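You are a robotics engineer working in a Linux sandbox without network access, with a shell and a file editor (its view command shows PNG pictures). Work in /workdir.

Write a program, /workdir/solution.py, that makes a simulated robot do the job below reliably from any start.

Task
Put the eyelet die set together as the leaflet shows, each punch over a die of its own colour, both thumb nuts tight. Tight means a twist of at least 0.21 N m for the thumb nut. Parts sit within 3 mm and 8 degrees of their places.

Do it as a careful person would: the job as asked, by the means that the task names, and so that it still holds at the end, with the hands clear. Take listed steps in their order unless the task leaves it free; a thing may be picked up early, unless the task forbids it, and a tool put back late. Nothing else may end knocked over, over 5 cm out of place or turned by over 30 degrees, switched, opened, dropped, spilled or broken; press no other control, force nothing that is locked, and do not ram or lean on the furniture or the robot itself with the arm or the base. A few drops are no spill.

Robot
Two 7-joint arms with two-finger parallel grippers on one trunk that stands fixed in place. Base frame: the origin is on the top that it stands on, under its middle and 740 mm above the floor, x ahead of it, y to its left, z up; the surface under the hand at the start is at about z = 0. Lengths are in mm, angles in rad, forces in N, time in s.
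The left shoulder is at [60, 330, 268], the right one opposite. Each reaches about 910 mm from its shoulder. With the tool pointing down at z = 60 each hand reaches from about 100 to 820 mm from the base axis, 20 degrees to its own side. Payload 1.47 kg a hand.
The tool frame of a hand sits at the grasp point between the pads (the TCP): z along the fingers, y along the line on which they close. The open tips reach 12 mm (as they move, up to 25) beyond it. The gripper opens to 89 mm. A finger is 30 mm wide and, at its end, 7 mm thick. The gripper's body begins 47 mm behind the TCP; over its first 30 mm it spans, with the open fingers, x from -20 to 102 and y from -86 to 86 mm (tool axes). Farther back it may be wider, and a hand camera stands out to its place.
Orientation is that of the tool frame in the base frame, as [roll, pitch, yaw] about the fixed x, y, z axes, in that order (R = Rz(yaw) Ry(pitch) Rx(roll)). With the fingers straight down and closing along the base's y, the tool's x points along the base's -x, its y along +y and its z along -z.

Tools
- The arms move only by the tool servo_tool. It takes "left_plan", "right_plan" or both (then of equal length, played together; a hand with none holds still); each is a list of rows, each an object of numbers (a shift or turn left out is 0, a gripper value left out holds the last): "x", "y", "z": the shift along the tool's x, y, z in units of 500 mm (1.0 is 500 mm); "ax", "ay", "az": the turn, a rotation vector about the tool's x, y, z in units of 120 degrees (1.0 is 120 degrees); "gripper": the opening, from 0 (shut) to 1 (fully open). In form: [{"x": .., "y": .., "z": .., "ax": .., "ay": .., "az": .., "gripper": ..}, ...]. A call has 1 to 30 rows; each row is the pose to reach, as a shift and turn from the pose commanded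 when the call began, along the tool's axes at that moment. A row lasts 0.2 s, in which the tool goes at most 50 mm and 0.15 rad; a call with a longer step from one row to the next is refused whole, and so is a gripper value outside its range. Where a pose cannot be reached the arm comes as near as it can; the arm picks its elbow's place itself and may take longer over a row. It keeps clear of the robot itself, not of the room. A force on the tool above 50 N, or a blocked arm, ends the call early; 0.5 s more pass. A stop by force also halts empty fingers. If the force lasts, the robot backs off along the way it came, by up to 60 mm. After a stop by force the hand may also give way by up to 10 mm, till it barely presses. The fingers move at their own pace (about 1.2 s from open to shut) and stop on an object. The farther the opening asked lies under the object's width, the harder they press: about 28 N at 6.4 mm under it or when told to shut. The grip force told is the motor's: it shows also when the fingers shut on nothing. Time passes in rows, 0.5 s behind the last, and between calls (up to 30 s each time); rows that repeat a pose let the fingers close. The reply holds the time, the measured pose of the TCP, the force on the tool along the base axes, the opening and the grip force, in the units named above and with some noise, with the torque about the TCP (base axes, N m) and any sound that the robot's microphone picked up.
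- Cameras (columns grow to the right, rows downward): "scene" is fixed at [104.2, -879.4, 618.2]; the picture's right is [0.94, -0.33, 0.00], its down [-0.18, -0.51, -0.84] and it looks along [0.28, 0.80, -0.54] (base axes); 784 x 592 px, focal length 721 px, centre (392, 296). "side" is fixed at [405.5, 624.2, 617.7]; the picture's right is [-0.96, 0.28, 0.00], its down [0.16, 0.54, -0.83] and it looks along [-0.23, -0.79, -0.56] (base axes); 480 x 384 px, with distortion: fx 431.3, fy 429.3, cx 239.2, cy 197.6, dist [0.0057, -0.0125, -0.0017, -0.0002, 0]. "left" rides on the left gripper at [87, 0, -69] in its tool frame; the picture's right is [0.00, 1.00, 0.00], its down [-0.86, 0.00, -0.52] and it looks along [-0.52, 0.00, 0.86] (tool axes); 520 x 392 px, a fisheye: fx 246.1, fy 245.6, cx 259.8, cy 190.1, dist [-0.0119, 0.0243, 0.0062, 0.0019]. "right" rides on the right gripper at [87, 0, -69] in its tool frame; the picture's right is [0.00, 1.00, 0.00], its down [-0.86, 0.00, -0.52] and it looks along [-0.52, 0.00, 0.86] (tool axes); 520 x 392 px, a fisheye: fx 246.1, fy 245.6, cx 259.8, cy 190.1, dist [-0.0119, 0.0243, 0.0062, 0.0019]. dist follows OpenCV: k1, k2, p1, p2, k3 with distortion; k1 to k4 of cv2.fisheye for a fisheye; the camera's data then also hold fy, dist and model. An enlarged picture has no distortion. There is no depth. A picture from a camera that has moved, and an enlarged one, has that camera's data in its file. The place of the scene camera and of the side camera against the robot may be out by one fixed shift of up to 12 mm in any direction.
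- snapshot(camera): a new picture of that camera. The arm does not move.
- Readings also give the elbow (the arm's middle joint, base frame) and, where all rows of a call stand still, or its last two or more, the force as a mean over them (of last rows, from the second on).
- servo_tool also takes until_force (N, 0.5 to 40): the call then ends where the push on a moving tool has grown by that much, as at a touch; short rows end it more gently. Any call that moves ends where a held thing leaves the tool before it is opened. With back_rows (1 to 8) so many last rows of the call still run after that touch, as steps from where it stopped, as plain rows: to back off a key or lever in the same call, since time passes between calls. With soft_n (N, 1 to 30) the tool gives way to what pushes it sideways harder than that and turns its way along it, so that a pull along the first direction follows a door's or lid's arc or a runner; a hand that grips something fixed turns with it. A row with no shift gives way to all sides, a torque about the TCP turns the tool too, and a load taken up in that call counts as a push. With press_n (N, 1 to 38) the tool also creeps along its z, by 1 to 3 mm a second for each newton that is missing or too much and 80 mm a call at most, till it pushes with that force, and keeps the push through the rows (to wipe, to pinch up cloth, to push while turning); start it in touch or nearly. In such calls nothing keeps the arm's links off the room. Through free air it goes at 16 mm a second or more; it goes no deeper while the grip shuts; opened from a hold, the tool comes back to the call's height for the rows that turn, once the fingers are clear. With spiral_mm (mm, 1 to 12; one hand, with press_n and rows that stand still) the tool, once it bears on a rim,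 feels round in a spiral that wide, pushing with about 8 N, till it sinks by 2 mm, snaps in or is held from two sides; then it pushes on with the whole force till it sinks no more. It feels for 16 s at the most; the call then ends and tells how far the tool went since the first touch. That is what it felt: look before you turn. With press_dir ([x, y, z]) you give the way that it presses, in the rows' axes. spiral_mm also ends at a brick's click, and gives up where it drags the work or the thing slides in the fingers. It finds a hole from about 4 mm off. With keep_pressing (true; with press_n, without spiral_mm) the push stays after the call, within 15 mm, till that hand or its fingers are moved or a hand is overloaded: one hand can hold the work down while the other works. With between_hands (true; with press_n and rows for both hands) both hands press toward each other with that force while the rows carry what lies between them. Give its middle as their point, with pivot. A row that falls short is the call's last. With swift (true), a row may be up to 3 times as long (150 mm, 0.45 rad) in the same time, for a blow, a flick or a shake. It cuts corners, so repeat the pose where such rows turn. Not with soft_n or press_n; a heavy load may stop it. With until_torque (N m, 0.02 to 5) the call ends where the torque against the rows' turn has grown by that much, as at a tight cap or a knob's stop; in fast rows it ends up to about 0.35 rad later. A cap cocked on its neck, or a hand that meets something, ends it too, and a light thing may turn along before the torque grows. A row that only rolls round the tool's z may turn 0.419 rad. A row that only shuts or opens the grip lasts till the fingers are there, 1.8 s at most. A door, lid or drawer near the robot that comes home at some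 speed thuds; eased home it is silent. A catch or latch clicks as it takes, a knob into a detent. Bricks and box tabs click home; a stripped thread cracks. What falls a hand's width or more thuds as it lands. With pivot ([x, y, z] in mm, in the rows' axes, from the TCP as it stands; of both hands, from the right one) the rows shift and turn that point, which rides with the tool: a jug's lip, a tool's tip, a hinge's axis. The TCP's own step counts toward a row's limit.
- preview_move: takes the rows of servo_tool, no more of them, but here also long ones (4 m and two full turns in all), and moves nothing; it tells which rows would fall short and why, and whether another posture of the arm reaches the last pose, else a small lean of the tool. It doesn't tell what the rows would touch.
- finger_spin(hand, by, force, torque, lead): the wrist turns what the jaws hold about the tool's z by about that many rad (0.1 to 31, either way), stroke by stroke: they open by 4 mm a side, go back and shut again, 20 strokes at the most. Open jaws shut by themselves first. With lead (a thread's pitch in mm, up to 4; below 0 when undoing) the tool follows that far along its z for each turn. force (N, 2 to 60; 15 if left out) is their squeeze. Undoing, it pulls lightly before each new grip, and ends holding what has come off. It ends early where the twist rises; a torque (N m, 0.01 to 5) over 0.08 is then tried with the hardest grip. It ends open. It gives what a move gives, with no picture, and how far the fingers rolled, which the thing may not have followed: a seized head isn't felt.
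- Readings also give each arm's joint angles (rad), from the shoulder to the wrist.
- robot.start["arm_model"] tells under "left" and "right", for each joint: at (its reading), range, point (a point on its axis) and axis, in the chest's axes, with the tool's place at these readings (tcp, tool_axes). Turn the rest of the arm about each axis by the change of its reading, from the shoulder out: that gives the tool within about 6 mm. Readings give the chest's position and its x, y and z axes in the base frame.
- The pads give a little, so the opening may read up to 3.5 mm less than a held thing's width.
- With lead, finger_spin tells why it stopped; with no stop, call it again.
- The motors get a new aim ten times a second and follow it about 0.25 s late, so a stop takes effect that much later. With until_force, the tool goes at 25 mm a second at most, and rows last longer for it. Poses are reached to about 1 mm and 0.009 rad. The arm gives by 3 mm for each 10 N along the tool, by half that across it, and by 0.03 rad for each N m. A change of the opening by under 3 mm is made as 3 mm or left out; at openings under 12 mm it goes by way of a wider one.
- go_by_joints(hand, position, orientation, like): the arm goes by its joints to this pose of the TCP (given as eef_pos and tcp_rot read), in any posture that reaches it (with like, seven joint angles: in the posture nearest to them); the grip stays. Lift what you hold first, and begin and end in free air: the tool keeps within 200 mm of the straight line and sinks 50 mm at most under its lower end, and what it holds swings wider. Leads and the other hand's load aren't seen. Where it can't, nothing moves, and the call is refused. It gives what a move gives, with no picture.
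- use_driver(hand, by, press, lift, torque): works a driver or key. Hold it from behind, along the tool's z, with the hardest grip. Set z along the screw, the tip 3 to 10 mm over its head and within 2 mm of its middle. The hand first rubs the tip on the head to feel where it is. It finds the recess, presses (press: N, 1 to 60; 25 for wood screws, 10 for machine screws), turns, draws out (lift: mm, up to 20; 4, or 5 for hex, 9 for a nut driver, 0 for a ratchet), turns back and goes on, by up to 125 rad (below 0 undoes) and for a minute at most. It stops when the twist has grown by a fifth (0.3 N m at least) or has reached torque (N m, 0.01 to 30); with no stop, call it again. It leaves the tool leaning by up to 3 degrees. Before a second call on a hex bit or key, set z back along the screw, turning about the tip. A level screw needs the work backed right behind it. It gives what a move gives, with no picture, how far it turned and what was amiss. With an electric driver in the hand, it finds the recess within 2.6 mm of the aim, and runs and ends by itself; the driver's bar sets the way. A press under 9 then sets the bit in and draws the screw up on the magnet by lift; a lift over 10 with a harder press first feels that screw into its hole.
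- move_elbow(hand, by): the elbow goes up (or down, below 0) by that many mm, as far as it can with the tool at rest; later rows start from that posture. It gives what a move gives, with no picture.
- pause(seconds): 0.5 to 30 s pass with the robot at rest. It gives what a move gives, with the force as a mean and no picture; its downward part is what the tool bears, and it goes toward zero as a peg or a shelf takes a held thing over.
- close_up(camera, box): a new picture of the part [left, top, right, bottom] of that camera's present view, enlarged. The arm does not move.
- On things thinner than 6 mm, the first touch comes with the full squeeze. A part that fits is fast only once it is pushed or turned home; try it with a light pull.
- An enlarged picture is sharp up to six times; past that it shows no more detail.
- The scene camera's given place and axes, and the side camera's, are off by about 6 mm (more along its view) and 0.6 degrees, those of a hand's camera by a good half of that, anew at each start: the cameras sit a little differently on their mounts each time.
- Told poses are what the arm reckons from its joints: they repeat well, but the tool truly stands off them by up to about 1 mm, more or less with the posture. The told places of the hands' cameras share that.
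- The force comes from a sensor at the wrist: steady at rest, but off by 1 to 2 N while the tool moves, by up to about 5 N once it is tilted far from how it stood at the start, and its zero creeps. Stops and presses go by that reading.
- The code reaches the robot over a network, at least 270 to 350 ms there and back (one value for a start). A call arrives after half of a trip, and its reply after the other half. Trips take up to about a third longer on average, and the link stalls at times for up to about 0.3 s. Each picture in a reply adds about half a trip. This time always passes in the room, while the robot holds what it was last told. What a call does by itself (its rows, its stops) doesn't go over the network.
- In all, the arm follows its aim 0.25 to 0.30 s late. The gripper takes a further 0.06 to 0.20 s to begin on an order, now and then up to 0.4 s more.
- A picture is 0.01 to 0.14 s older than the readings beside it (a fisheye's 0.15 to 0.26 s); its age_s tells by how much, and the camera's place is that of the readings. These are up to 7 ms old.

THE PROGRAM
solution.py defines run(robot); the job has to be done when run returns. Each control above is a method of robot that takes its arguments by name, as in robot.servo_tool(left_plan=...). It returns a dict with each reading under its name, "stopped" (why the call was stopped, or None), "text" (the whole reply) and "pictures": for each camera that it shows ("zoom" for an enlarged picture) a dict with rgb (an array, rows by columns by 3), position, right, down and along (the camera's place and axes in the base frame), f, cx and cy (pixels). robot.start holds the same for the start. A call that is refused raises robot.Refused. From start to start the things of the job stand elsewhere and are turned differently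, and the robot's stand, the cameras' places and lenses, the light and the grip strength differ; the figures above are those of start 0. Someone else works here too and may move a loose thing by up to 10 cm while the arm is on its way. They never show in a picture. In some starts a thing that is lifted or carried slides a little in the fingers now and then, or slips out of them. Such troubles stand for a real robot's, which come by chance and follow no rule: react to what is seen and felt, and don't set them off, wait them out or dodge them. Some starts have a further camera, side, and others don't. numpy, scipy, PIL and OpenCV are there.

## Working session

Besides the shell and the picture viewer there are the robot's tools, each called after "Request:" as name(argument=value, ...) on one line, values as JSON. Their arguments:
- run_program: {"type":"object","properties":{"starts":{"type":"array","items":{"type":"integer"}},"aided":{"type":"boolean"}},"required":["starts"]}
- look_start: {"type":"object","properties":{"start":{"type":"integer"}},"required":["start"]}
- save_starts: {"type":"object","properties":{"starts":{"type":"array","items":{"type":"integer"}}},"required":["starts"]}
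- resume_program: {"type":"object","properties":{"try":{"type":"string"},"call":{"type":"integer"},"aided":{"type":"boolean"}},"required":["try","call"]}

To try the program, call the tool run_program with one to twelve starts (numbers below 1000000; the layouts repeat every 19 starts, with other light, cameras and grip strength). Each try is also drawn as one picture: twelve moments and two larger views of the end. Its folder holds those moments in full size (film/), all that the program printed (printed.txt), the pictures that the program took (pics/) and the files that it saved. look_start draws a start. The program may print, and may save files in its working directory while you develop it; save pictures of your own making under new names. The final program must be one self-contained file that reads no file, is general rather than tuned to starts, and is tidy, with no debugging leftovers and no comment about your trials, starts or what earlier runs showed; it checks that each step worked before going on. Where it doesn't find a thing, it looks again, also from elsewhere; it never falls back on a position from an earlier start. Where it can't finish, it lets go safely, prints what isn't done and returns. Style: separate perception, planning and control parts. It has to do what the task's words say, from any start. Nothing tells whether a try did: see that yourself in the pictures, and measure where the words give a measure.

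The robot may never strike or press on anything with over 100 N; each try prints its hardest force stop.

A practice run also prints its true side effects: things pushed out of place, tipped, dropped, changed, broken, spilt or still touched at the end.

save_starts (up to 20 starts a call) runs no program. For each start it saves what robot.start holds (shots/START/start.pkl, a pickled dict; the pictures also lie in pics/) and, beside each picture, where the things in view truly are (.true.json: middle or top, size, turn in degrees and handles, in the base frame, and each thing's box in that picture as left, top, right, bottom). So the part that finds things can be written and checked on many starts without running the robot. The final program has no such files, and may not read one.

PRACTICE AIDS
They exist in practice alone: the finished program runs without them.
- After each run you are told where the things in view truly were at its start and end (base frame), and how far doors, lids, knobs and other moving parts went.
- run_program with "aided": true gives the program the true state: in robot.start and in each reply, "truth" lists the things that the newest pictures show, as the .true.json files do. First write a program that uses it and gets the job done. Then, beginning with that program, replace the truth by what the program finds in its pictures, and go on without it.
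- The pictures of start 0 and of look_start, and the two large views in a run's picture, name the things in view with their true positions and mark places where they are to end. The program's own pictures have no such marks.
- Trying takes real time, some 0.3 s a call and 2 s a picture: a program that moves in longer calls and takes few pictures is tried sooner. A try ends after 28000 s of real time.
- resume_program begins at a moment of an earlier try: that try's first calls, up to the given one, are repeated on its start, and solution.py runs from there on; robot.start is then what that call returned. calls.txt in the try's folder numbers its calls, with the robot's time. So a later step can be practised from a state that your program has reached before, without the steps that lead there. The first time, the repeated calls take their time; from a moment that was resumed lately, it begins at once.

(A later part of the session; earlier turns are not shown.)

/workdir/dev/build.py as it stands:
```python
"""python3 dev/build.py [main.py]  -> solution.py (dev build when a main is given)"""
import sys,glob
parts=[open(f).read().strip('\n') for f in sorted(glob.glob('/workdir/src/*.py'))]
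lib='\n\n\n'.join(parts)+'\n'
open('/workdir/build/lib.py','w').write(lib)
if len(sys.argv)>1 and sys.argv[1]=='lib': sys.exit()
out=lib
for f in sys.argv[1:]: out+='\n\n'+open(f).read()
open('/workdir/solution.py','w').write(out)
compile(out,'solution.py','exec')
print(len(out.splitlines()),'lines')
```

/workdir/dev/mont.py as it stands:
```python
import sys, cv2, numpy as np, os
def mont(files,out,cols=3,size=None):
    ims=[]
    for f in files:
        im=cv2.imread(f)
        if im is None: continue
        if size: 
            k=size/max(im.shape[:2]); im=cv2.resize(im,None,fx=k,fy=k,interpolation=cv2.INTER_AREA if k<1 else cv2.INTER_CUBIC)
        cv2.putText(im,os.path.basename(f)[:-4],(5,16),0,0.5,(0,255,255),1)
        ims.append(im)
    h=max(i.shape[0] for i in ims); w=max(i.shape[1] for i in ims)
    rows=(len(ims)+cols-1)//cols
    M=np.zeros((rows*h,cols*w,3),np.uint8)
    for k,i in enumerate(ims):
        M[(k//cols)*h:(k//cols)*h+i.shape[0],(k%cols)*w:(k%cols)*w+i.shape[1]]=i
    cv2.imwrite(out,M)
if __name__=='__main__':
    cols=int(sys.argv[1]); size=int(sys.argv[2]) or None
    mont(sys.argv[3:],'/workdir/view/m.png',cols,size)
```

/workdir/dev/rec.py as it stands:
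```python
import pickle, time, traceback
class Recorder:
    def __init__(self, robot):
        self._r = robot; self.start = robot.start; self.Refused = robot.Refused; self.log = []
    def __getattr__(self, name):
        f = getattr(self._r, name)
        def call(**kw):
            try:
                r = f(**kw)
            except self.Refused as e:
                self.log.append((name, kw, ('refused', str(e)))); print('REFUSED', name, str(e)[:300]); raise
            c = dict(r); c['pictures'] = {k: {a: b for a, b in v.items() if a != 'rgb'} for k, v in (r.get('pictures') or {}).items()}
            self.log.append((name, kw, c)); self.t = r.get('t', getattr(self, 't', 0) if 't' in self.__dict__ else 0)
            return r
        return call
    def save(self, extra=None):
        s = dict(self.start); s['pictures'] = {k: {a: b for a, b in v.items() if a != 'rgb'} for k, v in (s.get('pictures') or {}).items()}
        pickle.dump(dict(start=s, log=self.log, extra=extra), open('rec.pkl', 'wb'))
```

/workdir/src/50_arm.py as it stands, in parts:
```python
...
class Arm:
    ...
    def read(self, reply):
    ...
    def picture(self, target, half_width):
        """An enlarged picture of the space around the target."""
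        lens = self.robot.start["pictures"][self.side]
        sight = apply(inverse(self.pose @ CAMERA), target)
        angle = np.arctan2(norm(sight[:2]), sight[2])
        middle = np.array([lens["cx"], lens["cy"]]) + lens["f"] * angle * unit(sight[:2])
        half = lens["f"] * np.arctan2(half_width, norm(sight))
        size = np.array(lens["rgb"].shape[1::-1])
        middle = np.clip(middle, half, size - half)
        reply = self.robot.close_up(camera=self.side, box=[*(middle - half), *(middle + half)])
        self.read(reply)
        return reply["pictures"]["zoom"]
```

```bash
cd /workdir && python3 - <<'E'
import pickle
d=pickle.load(open('runs/019_start1/rec.pkl','rb'))
for n,kw,r in d['log']: print(n,[k for k in r], r.get('t'), r['text'][:200] if n=='close_up' else '', r.get('right_joint angles'), r.get('left_joint angles'))
print(type(d['start']['truth']), str(d['start']['truth'])[:300])
p='src/50_arm.py'; s=open(p).read()
s=s.replace("""        self.read(reply)
        return reply["pictures"]["zoom"]""","""        return reply["pictures"]["zoom"]""")
open(p,'w').write(s)
E
python3 dev/build.py dev/rec.py dev/main_survey.py
```

```text
go_by_joints ['stopped', 'text', 't', 'left_eef_pos', 'left_tcp_rot', 'left_ft_force', 'left_moment', 'left_finger_gap', 'left_finger_force', 'left_joint angles', 'left_elbow', 'right_eef_pos', 'right_tcp_rot', 'right_ft_force', 'right_moment', 'right_finger_gap', 'right_finger_force', 'right_joint angles', 'right_elbow', 'chest position', 'chest axes', 'truth', 'pictures'] 3.6  [1.243, -0.843, -0.714, 2.267, -0.511, 1.578, -2.424] [-0.843, -0.571, 0.005, 2.267, 0.005, 1.445, -0.049]
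servo_tool ['stopped', 'text', 't', 'left_eef_pos', 'left_tcp_rot', 'left_ft_force', 'left_moment', 'left_finger_gap', 'left_finger_force', 'left_joint angles', 'left_elbow', 'right_eef_pos', 'right_tcp_rot', 'right_ft_force', 'right_moment', 'right_finger_gap', 'right_finger_force', 'right_joint angles', 'right_elbow', "left joints allow a turn about the tool's z of", 'chest position', 'chest axes', 'truth', 'pictures'] 4.7  [1.243, -0.843, -0.714, 2.267, -0.511, 1.578, -2.424] [-0.841, -0.569, 0.009, 2.265, 0.005, 1.445, -0.049]
go_by_joints ['stopped', 'text', 't', 'left_eef_pos', 'left_tcp_rot', 'left_ft_force', 'left_moment', 'left_finger_gap', 'left_finger_force', 'left_joint angles', 'left_elbow', 'right_eef_pos', 'right_tcp_rot', 'right_ft_force', 'right_moment', 'right_finger_gap', 'right_finger_force', 'right_joint angles', 'right_elbow', 'chest position', 'chest axes', 'truth', 'pictures'] 7.2  [0.588, 0.026, -0.094, 1.871, 0.236, 1.138, -1.166] [-0.841, -0.569, 0.009, 2.265, 0.005, 1.445, -0.049]
servo_tool ['stopped', 'text', 't', 'left_eef_pos', 'left_tcp_rot', 'left_ft_force', 'left_moment', 'left_finger_gap', 'left_finger_force', 'left_joint angles', 'left_elbow', 'right_eef_pos', 'right_tcp_rot', 'right_ft_force', 'right_moment', 'right_finger_gap', 'right_finger_force', 'right_joint angles', 'right_elbow', "right joints allow a turn about the tool's z of", 'chest position', 'chest axes', 'truth', 'pictures'] 8.3  [0.586, 0.019, -0.098, 1.874, 0.248, 1.138, -1.173] [-0.841, -0.569, 0.009, 2.265, 0.005, 1.445, -0.049]
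close_up ['stopped', 'text', '2.01 times; it has an f, cx and cy of its own', 'truth', 'pictures'] None 2.01 times; it has an f, cx and cy of its own None None
<class 'list'> [{'name': 'die shoe', 'centre': [310.0, -188.0, 60.0], 'size': [200.0, 95.0, 121.0], 'yaw': -84.0, 'tilt': 0, 'foot_top_z': [0.0, 121.0]}, {'name': 'eyelet die', 'centre': [80.0, 25.0, 13.0], 'size': [20.0, 20.0, 26.0], 'yaw': -100.0, 'tilt': 0, 'foot_top_z': [0.0, 26.0]}, {'name': 'eyelet punch', '
575 lines
```

Request:
run_program(starts=[0,1,2,3], aided=true)

```text
start 0: the program ran to its end; ended at 122 s after 79 calls; force stops 0; side effects: none; picture: runs/020_start0/film.png
truly, at the start (base frame, mm): die shoe middle [450.0, -140.0, 60.0], turned 98.0 degrees; eyelet die middle [334.0, -169.0, 13.0], turned 76.0 degrees; eyelet punch middle [460.0, 109.0, 7.0], turned -173.0 degrees; eyelet die middle [267.0, -112.0, 13.0], turned -117.0 degrees; eyelet punch middle [218.0, 187.0, 7.0], turned 11.0 degrees; hook die middle [300.0, -52.0, 11.0], turned 175.0 degrees; hook punch middle [159.0, -117.0, 22.0], turned 124.0 degrees; hook die middle [295.0, -235.0, 11.0], turned -29.0 degrees; hook punch middle [290.0, -11.0, 31.0], turned -87.0 degrees; die spring middle [420.0, 157.0, 31.0], turned 75.0 degrees; nylon collar middle [507.0, 84.0, 5.0], turned 79.0 degrees; die spring middle [329.0, -106.0, 22.0], turned 6.0 degrees; nylon collar middle [166.0, 116.0, 5.0], turned -137.0 degrees; punch holder middle [351.0, -315.0, 28.0], turned -168.0 degrees; striker plate middle [366.0, -388.0, 25.0], turned -168.0 degrees; edge fence middle [378.0, -449.0, 29.0], turned -168.0 degrees
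truly, at the end (base frame, mm): die shoe middle [450.0, -140.0, 60.0], turned 98.0 degrees; eyelet die middle [334.0, -169.0, 13.0], turned 76.0 degrees; eyelet punch middle [460.0, 109.0, 7.0], turned -173.0 degrees; eyelet die middle [267.0, -112.0, 13.0], turned -117.0 degrees; eyelet punch middle [218.0, 187.0, 7.0], turned 11.0 degrees; hook die middle [300.0, -52.0, 11.0], turned 175.0 degrees; hook punch middle [159.0, -117.0, 22.0], turned 124.0 degrees; hook die middle [295.0, -235.0, 11.0], turned -29.0 degrees; hook punch middle [290.0, -11.0, 31.0], turned -87.0 degrees; die spring middle [420.0, 157.0, 31.0], turned 75.0 degrees; nylon collar middle [507.0, 84.0, 5.0], turned 79.0 degrees; die spring middle [329.0, -106.0, 22.0], turned 6.0 degrees; nylon collar middle [166.0, 116.0, 5.0], turned -137.0 degrees; punch holder middle [351.0, -315.0, 28.0], turned -168.0 degrees; striker plate middle [366.0, -388.0, 25.0], turned -168.0 degrees; edge fence middle [378.0, -449.0, 29.0], turned -168.0 degrees
go right [326. -43. 292.] None 0.9 [-0.1  -0.48  0.66  2.23  0.55  1.31 -1.61] [ 0.7  -0.36  0.    2.25  0.25  1.19 -1.35]
right survey done 44.4
go right [ 270. -560.  330.] None 2.2 [-0.01 -0.73 -0.57  2.26 -0.36  1.52  0.35] [-0.83 -0.57  0.    2.27  0.    1.44 -0.05]
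right done 73.5
left survey done 96.8
left done 121.9

start 1: the program ran to its end; ended at 128 s after 80 calls; force stops 0; side effects: none; picture: runs/020_start1/film.png
truly, at the start (base frame, mm): die shoe middle [310.0, -188.0, 60.0], turned -84.0 degrees; eyelet die middle [80.0, 25.0, 13.0], turned -100.0 degrees; eyelet punch middle [368.0, 31.0, 16.0], turned 175.0 degrees; eyelet die middle [105.0, -18.0, 13.0], turned 99.0 degrees; eyelet punch middle [346.0, 75.0, 16.0], turned -4.0 degrees; hook die middle [285.0, 81.0, 20.0], turned -12.0 degrees; hook punch middle [208.0, -237.0, 22.0], turned 142.0 degrees; hook die middle [111.0, -75.0, 11.0], turned -23.0 degrees; hook punch middle [173.0, 150.0, 22.0], turned -148.0 degrees; die spring middle [207.0, -95.0, 22.0], turned 24.0 degrees; nylon collar middle [338.0, 133.0, 11.0], turned 109.0 degrees; die spring middle [506.0, 38.0, 22.0], turned 163.0 degrees; nylon collar middle [442.0, -234.0, 5.0], turned 131.0 degrees; punch holder middle [344.0, -386.0, 28.0], turned 180.0 degrees; striker plate middle [344.0, -460.0, 25.0], turned 180.0 degrees; edge fence middle [343.0, -522.0, 29.0], turned 180.0 degrees
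truly, at the end (base frame, mm): die shoe middle [310.0, -188.0, 60.0], turned -84.0 degrees; eyelet die middle [80.0, 25.0, 13.0], turned -100.0 degrees; eyelet punch middle [368.0, 31.0, 16.0], turned 175.0 degrees; eyelet die middle [105.0, -18.0, 13.0], turned 99.0 degrees; eyelet punch middle [346.0, 75.0, 16.0], turned -4.0 degrees; hook die middle [285.0, 81.0, 20.0], turned -12.0 degrees; hook punch middle [208.0, -237.0, 22.0], turned 142.0 degrees; hook die middle [111.0, -75.0, 11.0], turned -23.0 degrees; hook punch middle [173.0, 150.0, 22.0], turned -148.0 degrees; die spring middle [207.0, -95.0, 22.0], turned 24.0 degrees; nylon collar middle [338.0, 133.0, 11.0], turned 109.0 degrees; die spring middle [506.0, 38.0, 22.0], turned 163.0 degrees; nylon collar middle [442.0, -234.0, 5.0], turned 131.0 degrees; punch holder middle [344.0, -386.0, 28.0], turned 180.0 degrees; striker plate middle [344.0, -460.0, 25.0], turned 180.0 degrees; edge fence middle [343.0, -522.0, 29.0], turned 180.0 degrees
right survey done 51.0
right done 76.6
left survey done 99.5
go left [270. 560. 330.] None 3.4 [-0.02 -0.73 -0.56  2.26 -0.36  1.54  0.34] [-0.83 -0.57  0.    2.27 -0.    1.45 -0.04]
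left done 127.6

start 2: the program ran to its end; ended at 118 s after 76 calls; force stops 0; side effects: none; picture: runs/020_start2/film.png
truly, at the start (base frame, mm): die shoe middle [138.0, -165.0, 60.0], turned -27.0 degrees; eyelet die middle [114.0, 164.0, 13.0], turned 136.0 degrees; eyelet punch middle [170.0, 199.0, 7.0], turned -78.0 degrees; eyelet die middle [474.0, 80.0, 13.0], turned -44.0 degrees; eyelet punch middle [160.0, -28.0, 7.0], turned 78.0 degrees; hook die middle [378.0, -261.0, 11.0], turned -56.0 degrees; hook punch middle [381.0, 53.0, 31.0], turned -61.0 degrees; hook die middle [315.0, 22.0, 20.0], turned -64.0 degrees; hook punch middle [116.0, 77.0, 22.0], turned 72.0 degrees; die spring middle [71.0, 53.0, 22.0], turned -178.0 degrees; nylon collar middle [396.0, 108.0, 14.0], turned 160.0 degrees; die spring middle [291.0, 216.0, 22.0], turned 179.0 degrees; nylon collar middle [446.0, 167.0, 5.0], turned -73.0 degrees; punch holder middle [309.0, -349.0, 28.0], turned -166.0 degrees; striker plate middle [328.0, -420.0, 25.0], turned -166.0 degrees; edge fence middle [343.0, -481.0, 29.0], turned -166.0 degrees
truly, at the end (base frame, mm): die shoe middle [138.0, -165.0, 60.0], turned -27.0 degrees; eyelet die middle [114.0, 164.0, 13.0], turned 136.0 degrees; eyelet punch middle [170.0, 199.0, 7.0], turned -78.0 degrees; eyelet die middle [474.0, 80.0, 13.0], turned -44.0 degrees; eyelet punch middle [160.0, -28.0, 7.0], turned 78.0 degrees; hook die middle [378.0, -261.0, 11.0], turned -56.0 degrees; hook punch middle [381.0, 53.0, 31.0], turned -61.0 degrees; hook die middle [315.0, 22.0, 20.0], turned -64.0 degrees; hook punch middle [116.0, 77.0, 22.0], turned 72.0 degrees; die spring middle [71.0, 53.0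, 22.0], turned -178.0 degrees; nylon collar middle [396.0, 108.0, 14.0], turned 160.0 degrees; die spring middle [291.0, 216.0, 22.0], turned 179.0 degrees; nylon collar middle [446.0, 167.0, 5.0], turned -73.0 degrees; punch holder middle [309.0, -349.0, 28.0], turned -166.0 degrees; striker plate middle [328.0, -420.0, 25.0], turned -166.0 degrees; edge fence middle [343.0, -481.0, 29.0], turned -166.0 degrees
right survey done 51.9
go right [ 201. -191.  242.] None 1.0 [ 1.44 -1.18 -0.62  2.69 -0.32  1.56 -1.58] [ 0.54 -0.91  0.    2.69  0.2   1.51 -2.24]
right done 73.2
left survey done 96.0
left done 117.9

start 3: the program ran to its end; ended at 119 s after 79 calls; force stops 0; side effects: none; picture: runs/020_start3/film.png
truly, at the start (base frame, mm): die shoe middle [291.0, -216.0, 60.0], turned -85.0 degrees; eyelet die middle [120.0, 114.0, 13.0], turned -100.0 degrees; eyelet punch middle [440.0, 4.0, 7.0], turned 44.0 degrees; eyelet die middle [396.0, -167.0, 13.0], turned 158.0 degrees; eyelet punch middle [165.0, 7.0, 7.0], turned -15.0 degrees; hook die middle [170.0, -294.0, 11.0], turned -3.0 degrees; hook punch middle [514.0, 70.0, 22.0], turned -31.0 degrees; hook die middle [93.0, -119.0, 11.0], turned 152.0 degrees; hook punch middle [402.0, -255.0, 22.0], turned -174.0 degrees; die spring middle [108.0, 174.0, 22.0], turned 87.0 degrees; nylon collar middle [45.0, -172.0, 5.0], turned -158.0 degrees; die spring middle [310.0, -28.0, 31.0], turned 157.0 degrees; nylon collar middle [140.0, -91.0, 5.0], turned -88.0 degrees; punch holder middle [307.0, -364.0, 28.0], turned 179.0 degrees; striker plate middle [306.0, -438.0, 25.0], turned 179.0 degrees; edge fence middle [305.0, -500.0, 29.0], turned 179.0 degrees
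truly, at the end (base frame, mm): die shoe middle [291.0, -216.0, 60.0], turned -85.0 degrees; eyelet die middle [120.0, 114.0, 13.0], turned -100.0 degrees; eyelet punch middle [440.0, 4.0, 7.0], turned 44.0 degrees; eyelet die middle [396.0, -167.0, 13.0], turned 158.0 degrees; eyelet punch middle [165.0, 7.0, 7.0], turned -15.0 degrees; hook die middle [170.0, -294.0, 11.0], turned -3.0 degrees; hook punch middle [514.0, 70.0, 22.0], turned -31.0 degrees; hook die middle [93.0, -119.0, 11.0], turned 152.0 degrees; hook punch middle [402.0, -255.0, 22.0], turned -174.0 degrees; die spring middle [108.0, 174.0, 22.0], turned 87.0 degrees; nylon collar middle [45.0, -172.0, 5.0], turned -158.0 degrees; die spring middle [310.0, -28.0, 31.0], turned 157.0 degrees; nylon collar middle [140.0, -91.0, 5.0], turned -88.0 degrees; punch holder middle [307.0, -364.0, 28.0], turned 179.0 degrees; striker plate middle [306.0, -438.0, 25.0], turned 179.0 degrees; edge fence middle [305.0, -500.0, 29.0], turned 179.0 degrees
right survey done 42.6
right done 75.4
left survey done 97.7
left done 118.5
```

```bash
cd /workdir && python3 dev/mont.py 7 280 runs/020_start2/pics/*zoom.png; python3 - <<'E'
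import pickle
d=pickle.load(open('runs/020_start2/rec.pkl','rb'))
print([t['name'] for t in d['start']['truth']])
print({t['name'] for n,kw,r in d['log'] if isinstance(r,dict) for t in r.get('truth',[])})
print([ (n,r["right joints allow a turn about the tool's z of"],r['right_joint angles'][6]) for n,kw,r in d['log'] if "right joints allow a turn about the tool's z of" in r][:3])
E
```

```text
['die shoe', 'eyelet die', 'eyelet punch', 'eyelet die', 'eyelet punch', 'hook die', 'hook punch', 'hook die', 'hook punch', 'die spring', 'nylon collar', 'die spring', 'nylon collar', 'punch holder', 'striker plate', 'edge fence']
{'edge fence', 'nylon collar', 'die shoe', 'hook punch', 'punch holder', 'hook die', 'eyelet die', 'die spring', 'eyelet punch', 'striker plate'}
[('servo_tool', [4.189, -1.745], -1.168), ('servo_tool', [4.538, -1.571], -1.41), ('servo_tool', [4.538, -1.92], -1.25)]
```

View /workdir/view/m.png

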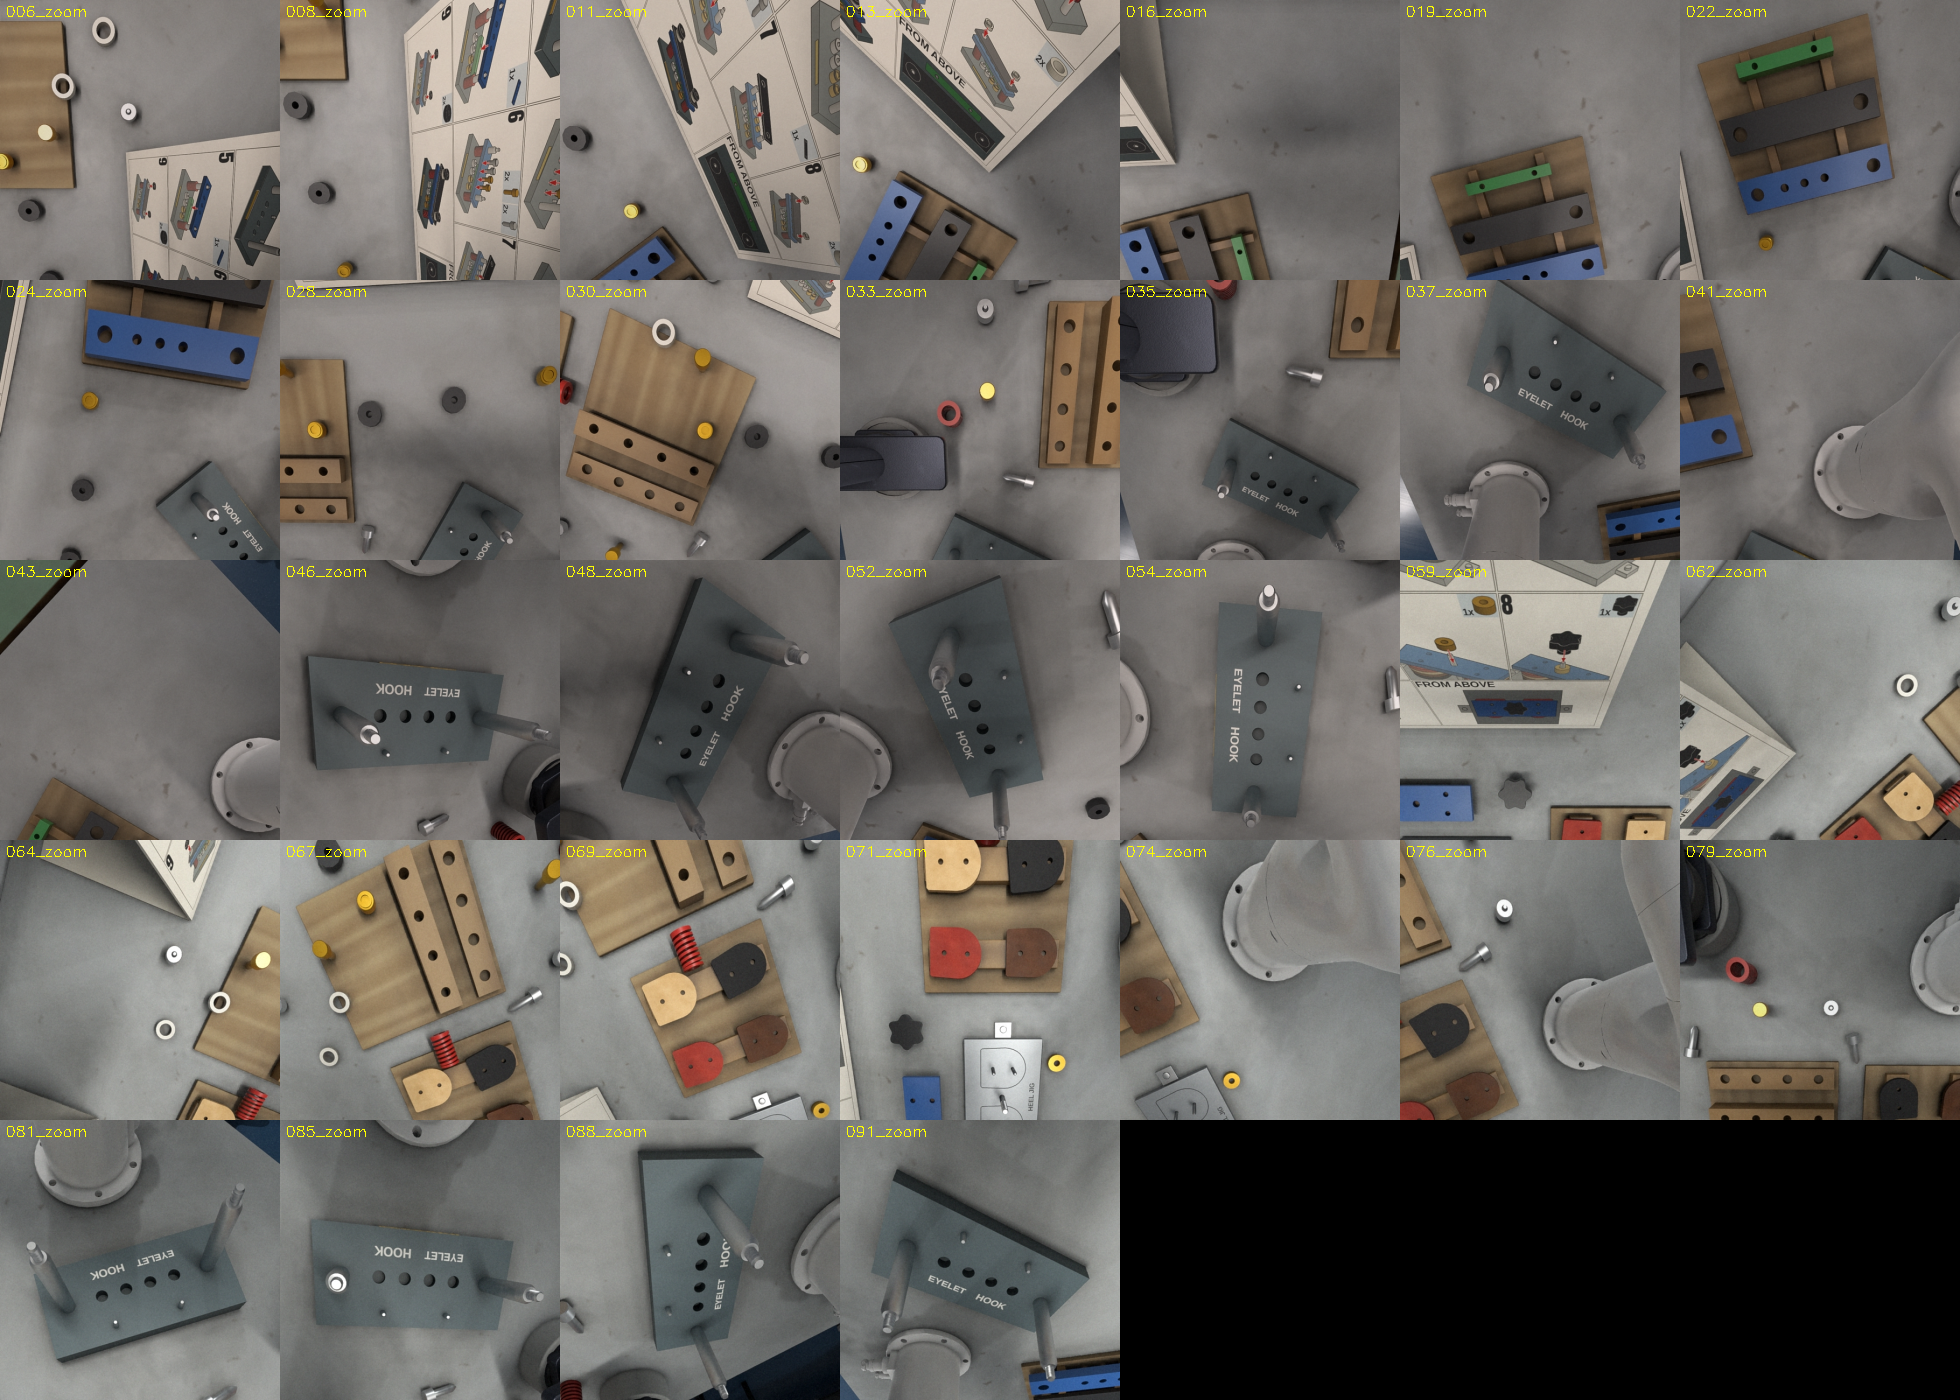

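Request:
run_program(starts=[4,5,6,7,8,9,10,11], aided=true)

```text
start 4: the program ran to its end; ended at 119 s after 79 calls; force stops 0; side effects: none; picture: runs/021_start4/film.png
truly, at the start (base frame, mm): die shoe middle [321.0, -100.0, 60.0], turned -90.0 degrees; eyelet die middle [500.0, 9.0, 13.0], turned -159.0 degrees; eyelet punch middle [192.0, 255.0, 7.0], turned 28.0 degrees; eyelet die middle [189.0, 86.0, 13.0], turned -23.0 degrees; eyelet punch middle [257.0, 23.0, 12.0], turned 21.0 degrees; hook die middle [231.0, -90.0, 11.0], turned 38.0 degrees; hook punch middle [419.0, 55.0, 31.0], turned 118.0 degrees; hook die middle [450.0, -13.0, 11.0], turned 29.0 degrees; hook punch middle [67.0, 71.0, 22.0], turned -141.0 degrees; die spring middle [447.0, -61.0, 22.0], turned -125.0 degrees; nylon collar middle [167.0, -161.0, 5.0], turned 18.0 degrees; die spring middle [138.0, 53.0, 22.0], turned 97.0 degrees; nylon collar middle [509.0, 234.0, 5.0], turned 122.0 degrees; punch holder middle [268.0, -301.0, 28.0], turned 171.0 degrees; striker plate middle [256.0, -374.0, 25.0], turned 171.0 degrees; edge fence middle [246.0, -436.0, 29.0], turned 171.0 degrees
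truly, at the end (base frame, mm): die shoe middle [321.0, -100.0, 60.0], turned -90.0 degrees; eyelet die middle [500.0, 9.0, 13.0], turned -159.0 degrees; eyelet punch middle [192.0, 255.0, 7.0], turned 28.0 degrees; eyelet die middle [189.0, 86.0, 13.0], turned -23.0 degrees; eyelet punch middle [257.0, 23.0, 12.0], turned 21.0 degrees; hook die middle [231.0, -90.0, 11.0], turned 38.0 degrees; hook punch middle [419.0, 55.0, 31.0], turned 118.0 degrees; hook die middle [450.0, -13.0, 11.0], turned 29.0 degrees; hook punch middle [67.0, 71.0, 22.0], turned -141.0 degrees; die spring middle [447.0, -61.0, 22.0], turned -125.0 degrees; nylon collar middle [167.0, -161.0, 5.0], turned 18.0 degrees; die spring middle [138.0, 53.0, 22.0], turned 97.0 degrees; nylon collar middle [509.0, 234.0, 5.0], turned 122.0 degrees; punch holder middle [268.0, -301.0, 28.0], turned 171.0 degrees; striker plate middle [256.0, -374.0, 25.0], turned 171.0 degrees; edge fence middle [246.0, -436.0, 29.0], turned 171.0 degrees
right survey done 43.5
right done 70.2
left survey done 93.5
go left [270. 560. 330.] None 1.8 [ 0.07 -0.75 -0.61  2.25 -0.4   1.55  0.39] [-0.83 -0.57  0.    2.27 -0.    1.44 -0.04]
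left done 118.7

start 5: the program ran to its end; ended at 123 s after 78 calls; force stops 0; side effects: none; picture: runs/021_start5/film.png
truly, at the start (base frame, mm): die shoe middle [151.0, -132.0, 60.0], turned 0.0 degrees; eyelet die middle [434.0, 128.0, 22.0], turned 166.0 degrees; eyelet punch middle [413.0, 246.0, 7.0], turned 61.0 degrees; eyelet die middle [352.0, 117.0, 22.0], turned -162.0 degrees; eyelet punch middle [165.0, 167.0, 7.0], turned 137.0 degrees; hook die middle [485.0, -85.0, 11.0], turned -123.0 degrees; hook punch middle [442.0, -50.0, 22.0], turned 137.0 degrees; hook die middle [331.0, 234.0, 11.0], turned 87.0 degrees; hook punch middle [476.0, 33.0, 22.0], turned 99.0 degrees; die spring middle [112.0, 0.0, 22.0], turned 156.0 degrees; nylon collar middle [323.0, -6.0, 5.0], turned -88.0 degrees; die spring middle [487.0, -26.0, 22.0], turned -102.0 degrees; nylon collar middle [292.0, -94.0, 5.0], turned -77.0 degrees; punch holder middle [327.0, -281.0, 28.0], turned 158.0 degrees; striker plate middle [300.0, -350.0, 25.0], turned 158.0 degrees; edge fence middle [278.0, -408.0, 29.0], turned 158.0 degrees
truly, at the end (base frame, mm): die shoe middle [151.0, -132.0, 60.0], turned 0.0 degrees; eyelet die middle [434.0, 128.0, 22.0], turned 166.0 degrees; eyelet punch middle [413.0, 246.0, 7.0], turned 61.0 degrees; eyelet die middle [352.0, 117.0, 22.0], turned -162.0 degrees; eyelet punch middle [165.0, 167.0, 7.0], turned 137.0 degrees; hook die middle [485.0, -85.0, 11.0], turned -123.0 degrees; hook punch middle [442.0, -50.0, 22.0], turned 137.0 degrees; hook die middle [331.0, 234.0, 11.0], turned 87.0 degrees; hook punch middle [476.0, 33.0, 22.0], turned 99.0 degrees; die spring middle [112.0, 0.0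, 22.0], turned 156.0 degrees; nylon collar middle [323.0, -6.0, 5.0], turned -88.0 degrees; die spring middle [487.0, -26.0, 22.0], turned -102.0 degrees; nylon collar middle [292.0, -94.0, 5.0], turned -77.0 degrees; punch holder middle [327.0, -281.0, 28.0], turned 158.0 degrees; striker plate middle [300.0, -350.0, 25.0], turned 158.0 degrees; edge fence middle [278.0, -408.0, 29.0], turned 158.0 degrees
right survey done 53.3
right done 74.8
left survey done 100.5
left done 122.8

start 6: the program ran to its end; ended at 122 s after 79 calls; force stops 0; side effects: none; picture: runs/021_start6/film.png
truly, at the start (base frame, mm): die shoe middle [225.0, -209.0, 60.0], turned -55.0 degrees; eyelet die middle [482.0, -190.0, 13.0], turned 132.0 degrees; eyelet punch middle [384.0, -120.0, 7.0], turned 152.0 degrees; eyelet die middle [485.0, -116.0, 13.0], turned -164.0 degrees; eyelet punch middle [378.0, 134.0, 12.0], turned -132.0 degrees; hook die middle [261.0, -34.0, 20.0], turned 90.0 degrees; hook punch middle [86.0, 30.0, 22.0], turned 54.0 degrees; hook die middle [403.0, -16.0, 20.0], turned 150.0 degrees; hook punch middle [101.0, -110.0, 22.0], turned -66.0 degrees; die spring middle [462.0, -241.0, 22.0], turned 82.0 degrees; nylon collar middle [485.0, 61.0, 5.0], turned -127.0 degrees; die spring middle [492.0, -1.0, 22.0], turned -101.0 degrees; nylon collar middle [565.0, 132.0, 5.0], turned -32.0 degrees; punch holder middle [318.0, -374.0, 28.0], turned 179.0 degrees; striker plate middle [316.0, -448.0, 25.0], turned 179.0 degrees; edge fence middle [315.0, -510.0, 29.0], turned 179.0 degrees
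truly, at the end (base frame, mm): die shoe middle [225.0, -209.0, 60.0], turned -55.0 degrees; eyelet die middle [482.0, -190.0, 13.0], turned 132.0 degrees; eyelet punch middle [384.0, -120.0, 7.0], turned 152.0 degrees; eyelet die middle [485.0, -116.0, 13.0], turned -164.0 degrees; eyelet punch middle [378.0, 134.0, 12.0], turned -132.0 degrees; hook die middle [261.0, -34.0, 20.0], turned 90.0 degrees; hook punch middle [86.0, 30.0, 22.0], turned 54.0 degrees; hook die middle [403.0, -16.0, 20.0], turned 150.0 degrees; hook punch middle [101.0, -110.0, 22.0], turned -66.0 degrees; die spring middle [462.0, -241.0, 22.0], turned 82.0 degrees; nylon collar middle [485.0, 61.0, 5.0], turned -127.0 degrees; die spring middle [492.0, -1.0, 22.0], turned -101.0 degrees; nylon collar middle [565.0, 132.0, 5.0], turned -32.0 degrees; punch holder middle [318.0, -374.0, 28.0], turned 179.0 degrees; striker plate middle [316.0, -448.0, 25.0], turned 179.0 degrees; edge fence middle [315.0, -510.0, 29.0], turned 179.0 degrees
right survey done 50.6
right done 74.5
left survey done 99.1
left done 121.4

start 7: the program ran to its end; ended at 134 s after 82 calls; force stops 0; side effects: none; picture: runs/021_start7/film.png
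truly, at the start (base frame, mm): die shoe middle [347.0, -116.0, 60.0], turned -85.0 degrees; eyelet die middle [440.0, -19.0, 13.0], turned -31.0 degrees; eyelet punch middle [242.0, -21.0, 7.0], turned -137.0 degrees; eyelet die middle [413.0, 92.0, 22.0], turned 56.0 degrees; eyelet punch middle [455.0, 142.0, 12.0], turned -70.0 degrees; hook die middle [169.0, 16.0, 11.0], turned 64.0 degrees; hook punch middle [296.0, 14.0, 22.0], turned 91.0 degrees; hook die middle [174.0, 159.0, 11.0], turned -23.0 degrees; hook punch middle [493.0, -59.0, 22.0], turned -43.0 degrees; die spring middle [134.0, 213.0, 22.0], turned -110.0 degrees; nylon collar middle [555.0, 189.0, 5.0], turned -64.0 degrees; die spring middle [478.0, 218.0, 13.0], turned -89.0 degrees; nylon collar middle [385.0, 226.0, 14.0], turned 64.0 degrees; punch holder middle [280.0, -305.0, 28.0], turned 165.0 degrees; striker plate middle [261.0, -376.0, 25.0], turned 165.0 degrees; edge fence middle [245.0, -436.0, 29.0], turned 165.0 degrees
truly, at the end (base frame, mm): die shoe middle [347.0, -116.0, 60.0], turned -85.0 degrees; eyelet die middle [440.0, -19.0, 13.0], turned -31.0 degrees; eyelet punch middle [242.0, -21.0, 7.0], turned -137.0 degrees; eyelet die middle [413.0, 92.0, 22.0], turned 56.0 degrees; eyelet punch middle [455.0, 142.0, 12.0], turned -70.0 degrees; hook die middle [169.0, 16.0, 11.0], turned 64.0 degrees; hook punch middle [296.0, 14.0, 22.0], turned 91.0 degrees; hook die middle [174.0, 159.0, 11.0], turned -23.0 degrees; hook punch middle [493.0, -59.0, 22.0], turned -43.0 degrees; die spring middle [134.0, 213.0, 22.0], turned -110.0 degrees; nylon collar middle [555.0, 189.0, 5.0], turned -64.0 degrees; die spring middle [478.0, 218.0, 13.0], turned -89.0 degrees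; nylon collar middle [385.0, 226.0, 14.0], turned 64.0 degrees; punch holder middle [280.0, -305.0, 28.0], turned 165.0 degrees; striker plate middle [261.0, -376.0, 25.0], turned 165.0 degrees; edge fence middle [245.0, -436.0, 29.0], turned 165.0 degrees
right survey done 51.3
right done 88.3
left survey done 111.8
go left [ 195. -145.  190.] None 65.5 [ 1.49  0.42 -0.06  1.58 -0.52  1.43  1.63] [ 1.58  0.2   0.    2.01 -0.76  1.2   2.43]
left done 133.3

start 8: the program ran to its end; ended at 114 s after 78 calls; force stops 0; side effects: none; picture: runs/021_start8/film.png
truly, at the start (base frame, mm): die shoe middle [346.0, -30.0, 60.0], turned -177.0 degrees; eyelet die middle [177.0, 354.0, 13.0], turned 16.0 degrees; eyelet punch middle [480.0, 81.0, 7.0], turned 27.0 degrees; eyelet die middle [104.0, 51.0, 13.0], turned 73.0 degrees; eyelet punch middle [313.0, 65.0, 7.0], turned 165.0 degrees; hook die middle [183.0, 87.0, 11.0], turned -83.0 degrees; hook punch middle [265.0, 66.0, 22.0], turned 172.0 degrees; hook die middle [427.0, 268.0, 20.0], turned -123.0 degrees; hook punch middle [197.0, -60.0, 22.0], turned 110.0 degrees; die spring middle [575.0, 314.0, 22.0], turned 44.0 degrees; nylon collar middle [475.0, 148.0, 5.0], turned -91.0 degrees; die spring middle [379.0, 64.0, 22.0], turned -108.0 degrees; nylon collar middle [482.0, 18.0, 5.0], turned 105.0 degrees; punch holder middle [254.0, -175.0, 28.0], turned -168.0 degrees; striker plate middle [270.0, -248.0, 25.0], turned -168.0 degrees; edge fence middle [282.0, -308.0, 29.0], turned -168.0 degrees
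truly, at the end (base frame, mm): die shoe middle [346.0, -30.0, 60.0], turned -177.0 degrees; eyelet die middle [177.0, 354.0, 13.0], turned 16.0 degrees; eyelet punch middle [480.0, 81.0, 7.0], turned 27.0 degrees; eyelet die middle [104.0, 51.0, 13.0], turned 73.0 degrees; eyelet punch middle [313.0, 65.0, 7.0], turned 165.0 degrees; hook die middle [183.0, 87.0, 11.0], turned -83.0 degrees; hook punch middle [265.0, 66.0, 22.0], turned 172.0 degrees; hook die middle [427.0, 268.0, 20.0], turned -123.0 degrees; hook punch middle [197.0, -60.0, 22.0], turned 110.0 degrees; die spring middle [575.0, 314.0, 22.0], turned 44.0 degrees; nylon collar middle [475.0, 148.0, 5.0], turned -91.0 degrees; die spring middle [379.0, 64.0, 22.0], turned -108.0 degrees; nylon collar middle [482.0, 18.0, 5.0], turned 105.0 degrees; punch holder middle [254.0, -175.0, 28.0], turned -168.0 degrees; striker plate middle [270.0, -248.0, 25.0], turned -168.0 degrees; edge fence middle [282.0, -308.0, 29.0], turned -168.0 degrees
right survey done 42.7
right done 66.9
left survey done 90.3
go left [270. 560. 330.] None 2.0 [ 0.31 -0.89 -0.72  2.23 -0.53  1.64  0.55] [-0.83 -0.57  0.    2.27 -0.    1.44 -0.05]
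left done 114.0

start 9: the program ran to its end; ended at 107 s after 76 calls; force stops 0; side effects: none; picture: runs/021_start9/film.png
truly, at the start (base frame, mm): die shoe middle [280.0, -172.0, 60.0], turned 180.0 degrees; eyelet die middle [449.0, -106.0, 13.0], turned -120.0 degrees; eyelet punch middle [203.0, 179.0, 7.0], turned 84.0 degrees; eyelet die middle [557.0, 165.0, 13.0], turned -111.0 degrees; eyelet punch middle [473.0, 40.0, 7.0], turned -9.0 degrees; hook die middle [459.0, -20.0, 11.0], turned 76.0 degrees; hook punch middle [162.0, 246.0, 22.0], turned -135.0 degrees; hook die middle [201.0, 84.0, 11.0], turned 146.0 degrees; hook punch middle [433.0, -186.0, 22.0], turned -2.0 degrees; die spring middle [273.0, -31.0, 22.0], turned -73.0 degrees; nylon collar middle [491.0, 186.0, 5.0], turned -10.0 degrees; die spring middle [378.0, 183.0, 31.0], turned 73.0 degrees; nylon collar middle [337.0, -15.0, 5.0], turned 135.0 degrees; punch holder middle [347.0, -290.0, 28.0], turned 166.0 degrees; striker plate middle [330.0, -362.0, 25.0], turned 166.0 degrees; edge fence middle [315.0, -422.0, 29.0], turned 166.0 degrees
truly, at the end (base frame, mm): die shoe middle [280.0, -172.0, 60.0], turned 180.0 degrees; eyelet die middle [449.0, -106.0, 13.0], turned -120.0 degrees; eyelet punch middle [203.0, 179.0, 7.0], turned 84.0 degrees; eyelet die middle [557.0, 165.0, 13.0], turned -111.0 degrees; eyelet punch middle [473.0, 40.0, 7.0], turned -9.0 degrees; hook die middle [459.0, -20.0, 11.0], turned 76.0 degrees; hook punch middle [162.0, 246.0, 22.0], turned -135.0 degrees; hook die middle [201.0, 84.0, 11.0], turned 146.0 degrees; hook punch middle [433.0, -186.0, 22.0], turned -2.0 degrees; die spring middle [273.0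, -31.0, 22.0], turned -73.0 degrees; nylon collar middle [491.0, 186.0, 5.0], turned -10.0 degrees; die spring middle [378.0, 183.0, 31.0], turned 73.0 degrees; nylon collar middle [337.0, -15.0, 5.0], turned 135.0 degrees; punch holder middle [347.0, -290.0, 28.0], turned 166.0 degrees; striker plate middle [330.0, -362.0, 25.0], turned 166.0 degrees; edge fence middle [315.0, -422.0, 29.0], turned 166.0 degrees
right survey done 41.2
go right [ 270. -560.  330.] None 2.3 [-0.44 -0.61 -0.28  2.26 -0.16  1.46  0.12] [-0.83 -0.57  0.    2.27 -0.    1.44 -0.05]
right done 66.7
left survey done 88.5
left done 107.3

start 10: the program ran to its end; ended at 128 s after 81 calls; force stops 0; side effects: none; picture: runs/021_start10/film.png
truly, at the start (base frame, mm): die shoe middle [339.0, -199.0, 60.0], turned 103.0 degrees; eyelet die middle [216.0, -103.0, 13.0], turned 13.0 degrees; eyelet punch middle [394.0, 18.0, 16.0], turned -100.0 degrees; eyelet die middle [349.0, 141.0, 13.0], turned 7.0 degrees; eyelet punch middle [200.0, 67.0, 7.0], turned 137.0 degrees; hook die middle [162.0, -35.0, 11.0], turned 93.0 degrees; hook punch middle [205.0, -228.0, 22.0], turned -1.0 degrees; hook die middle [483.0, -175.0, 11.0], turned 19.0 degrees; hook punch middle [238.0, -276.0, 22.0], turned 122.0 degrees; die spring middle [553.0, 28.0, 22.0], turned -69.0 degrees; nylon collar middle [533.0, 108.0, 5.0], turned 124.0 degrees; die spring middle [491.0, 30.0, 22.0], turned 88.0 degrees; nylon collar middle [167.0, 193.0, 5.0], turned 71.0 degrees; punch holder middle [311.0, -414.0, 28.0], turned -154.0 degrees; striker plate middle [344.0, -480.0, 25.0], turned -154.0 degrees; edge fence middle [371.0, -536.0, 29.0], turned -154.0 degrees
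truly, at the end (base frame, mm): die shoe middle [339.0, -199.0, 60.0], turned 103.0 degrees; eyelet die middle [216.0, -103.0, 13.0], turned 13.0 degrees; eyelet punch middle [394.0, 18.0, 16.0], turned -100.0 degrees; eyelet die middle [349.0, 141.0, 13.0], turned 7.0 degrees; eyelet punch middle [200.0, 67.0, 7.0], turned 137.0 degrees; hook die middle [162.0, -35.0, 11.0], turned 93.0 degrees; hook punch middle [205.0, -228.0, 22.0], turned -1.0 degrees; hook die middle [483.0, -175.0, 11.0], turned 19.0 degrees; hook punch middle [238.0, -276.0, 22.0], turned 122.0 degrees; die spring middle [553.0, 28.0, 22.0], turned -69.0 degrees; nylon collar middle [533.0, 108.0, 5.0], turned 124.0 degrees; die spring middle [491.0, 30.0, 22.0], turned 88.0 degrees; nylon collar middle [167.0, 193.0, 5.0], turned 71.0 degrees; punch holder middle [311.0, -414.0, 28.0], turned -154.0 degrees; striker plate middle [344.0, -480.0, 25.0], turned -154.0 degrees; edge fence middle [371.0, -536.0, 29.0], turned -154.0 degrees
right survey done 43.9
right done 74.7
left survey done 97.6
left done 127.8

start 11: the program ran to its end; ended at 119 s after 79 calls; force stops 0; side effects: none; picture: runs/021_start11/film.png
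truly, at the start (base frame, mm): die shoe middle [339.0, -29.0, 60.0], turned -167.0 degrees; eyelet die middle [355.0, 147.0, 22.0], turned -97.0 degrees; eyelet punch middle [481.0, -1.0, 7.0], turned 45.0 degrees; eyelet die middle [182.0, 44.0, 13.0], turned 177.0 degrees; eyelet punch middle [453.0, 304.0, 7.0], turned -107.0 degrees; hook die middle [326.0, -130.0, 11.0], turned -16.0 degrees; hook punch middle [216.0, 271.0, 7.0], turned 79.0 degrees; hook die middle [498.0, 226.0, 11.0], turned 104.0 degrees; hook punch middle [191.0, 290.0, 22.0], turned -116.0 degrees; die spring middle [557.0, 263.0, 22.0], turned 106.0 degrees; nylon collar middle [168.0, 151.0, 5.0], turned -137.0 degrees; die spring middle [339.0, 49.0, 13.0], turned -1.0 degrees; nylon collar middle [189.0, -17.0, 5.0], turned 152.0 degrees; punch holder middle [331.0, -213.0, 28.0], turned -179.0 degrees; striker plate middle [332.0, -287.0, 25.0], turned -179.0 degrees; edge fence middle [332.0, -349.0, 29.0], turned -179.0 degrees
truly, at the end (base frame, mm): die shoe middle [339.0, -29.0, 60.0], turned -167.0 degrees; eyelet die middle [355.0, 147.0, 22.0], turned -97.0 degrees; eyelet punch middle [481.0, -1.0, 7.0], turned 45.0 degrees; eyelet die middle [182.0, 44.0, 13.0], turned 177.0 degrees; eyelet punch middle [453.0, 304.0, 7.0], turned -107.0 degrees; hook die middle [326.0, -130.0, 11.0], turned -16.0 degrees; hook punch middle [216.0, 271.0, 7.0], turned 79.0 degrees; hook die middle [498.0, 226.0, 11.0], turned 104.0 degrees; hook punch middle [191.0, 290.0, 22.0], turned -116.0 degrees; die spring middle [557.0, 263.0, 22.0], turned 106.0 degrees; nylon collar middle [168.0, 151.0, 5.0], turned -137.0 degrees; die spring middle [339.0, 49.0, 13.0], turned -1.0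 degrees; nylon collar middle [189.0, -17.0, 5.0], turned 152.0 degrees; punch holder middle [331.0, -213.0, 28.0], turned -179.0 degrees; striker plate middle [332.0, -287.0, 25.0], turned -179.0 degrees; edge fence middle [332.0, -349.0, 29.0], turned -179.0 degrees
right survey done 45.6
go right [301. -29. 249.] None 2.1 [ 0.96 -0.4   0.04  2.41 -0.22  1.01 -2.04] [ 1.   -0.4   0.    2.41 -0.23  1.01 -2.03]
right done 71.3
left survey done 95.3
left done 118.4
```

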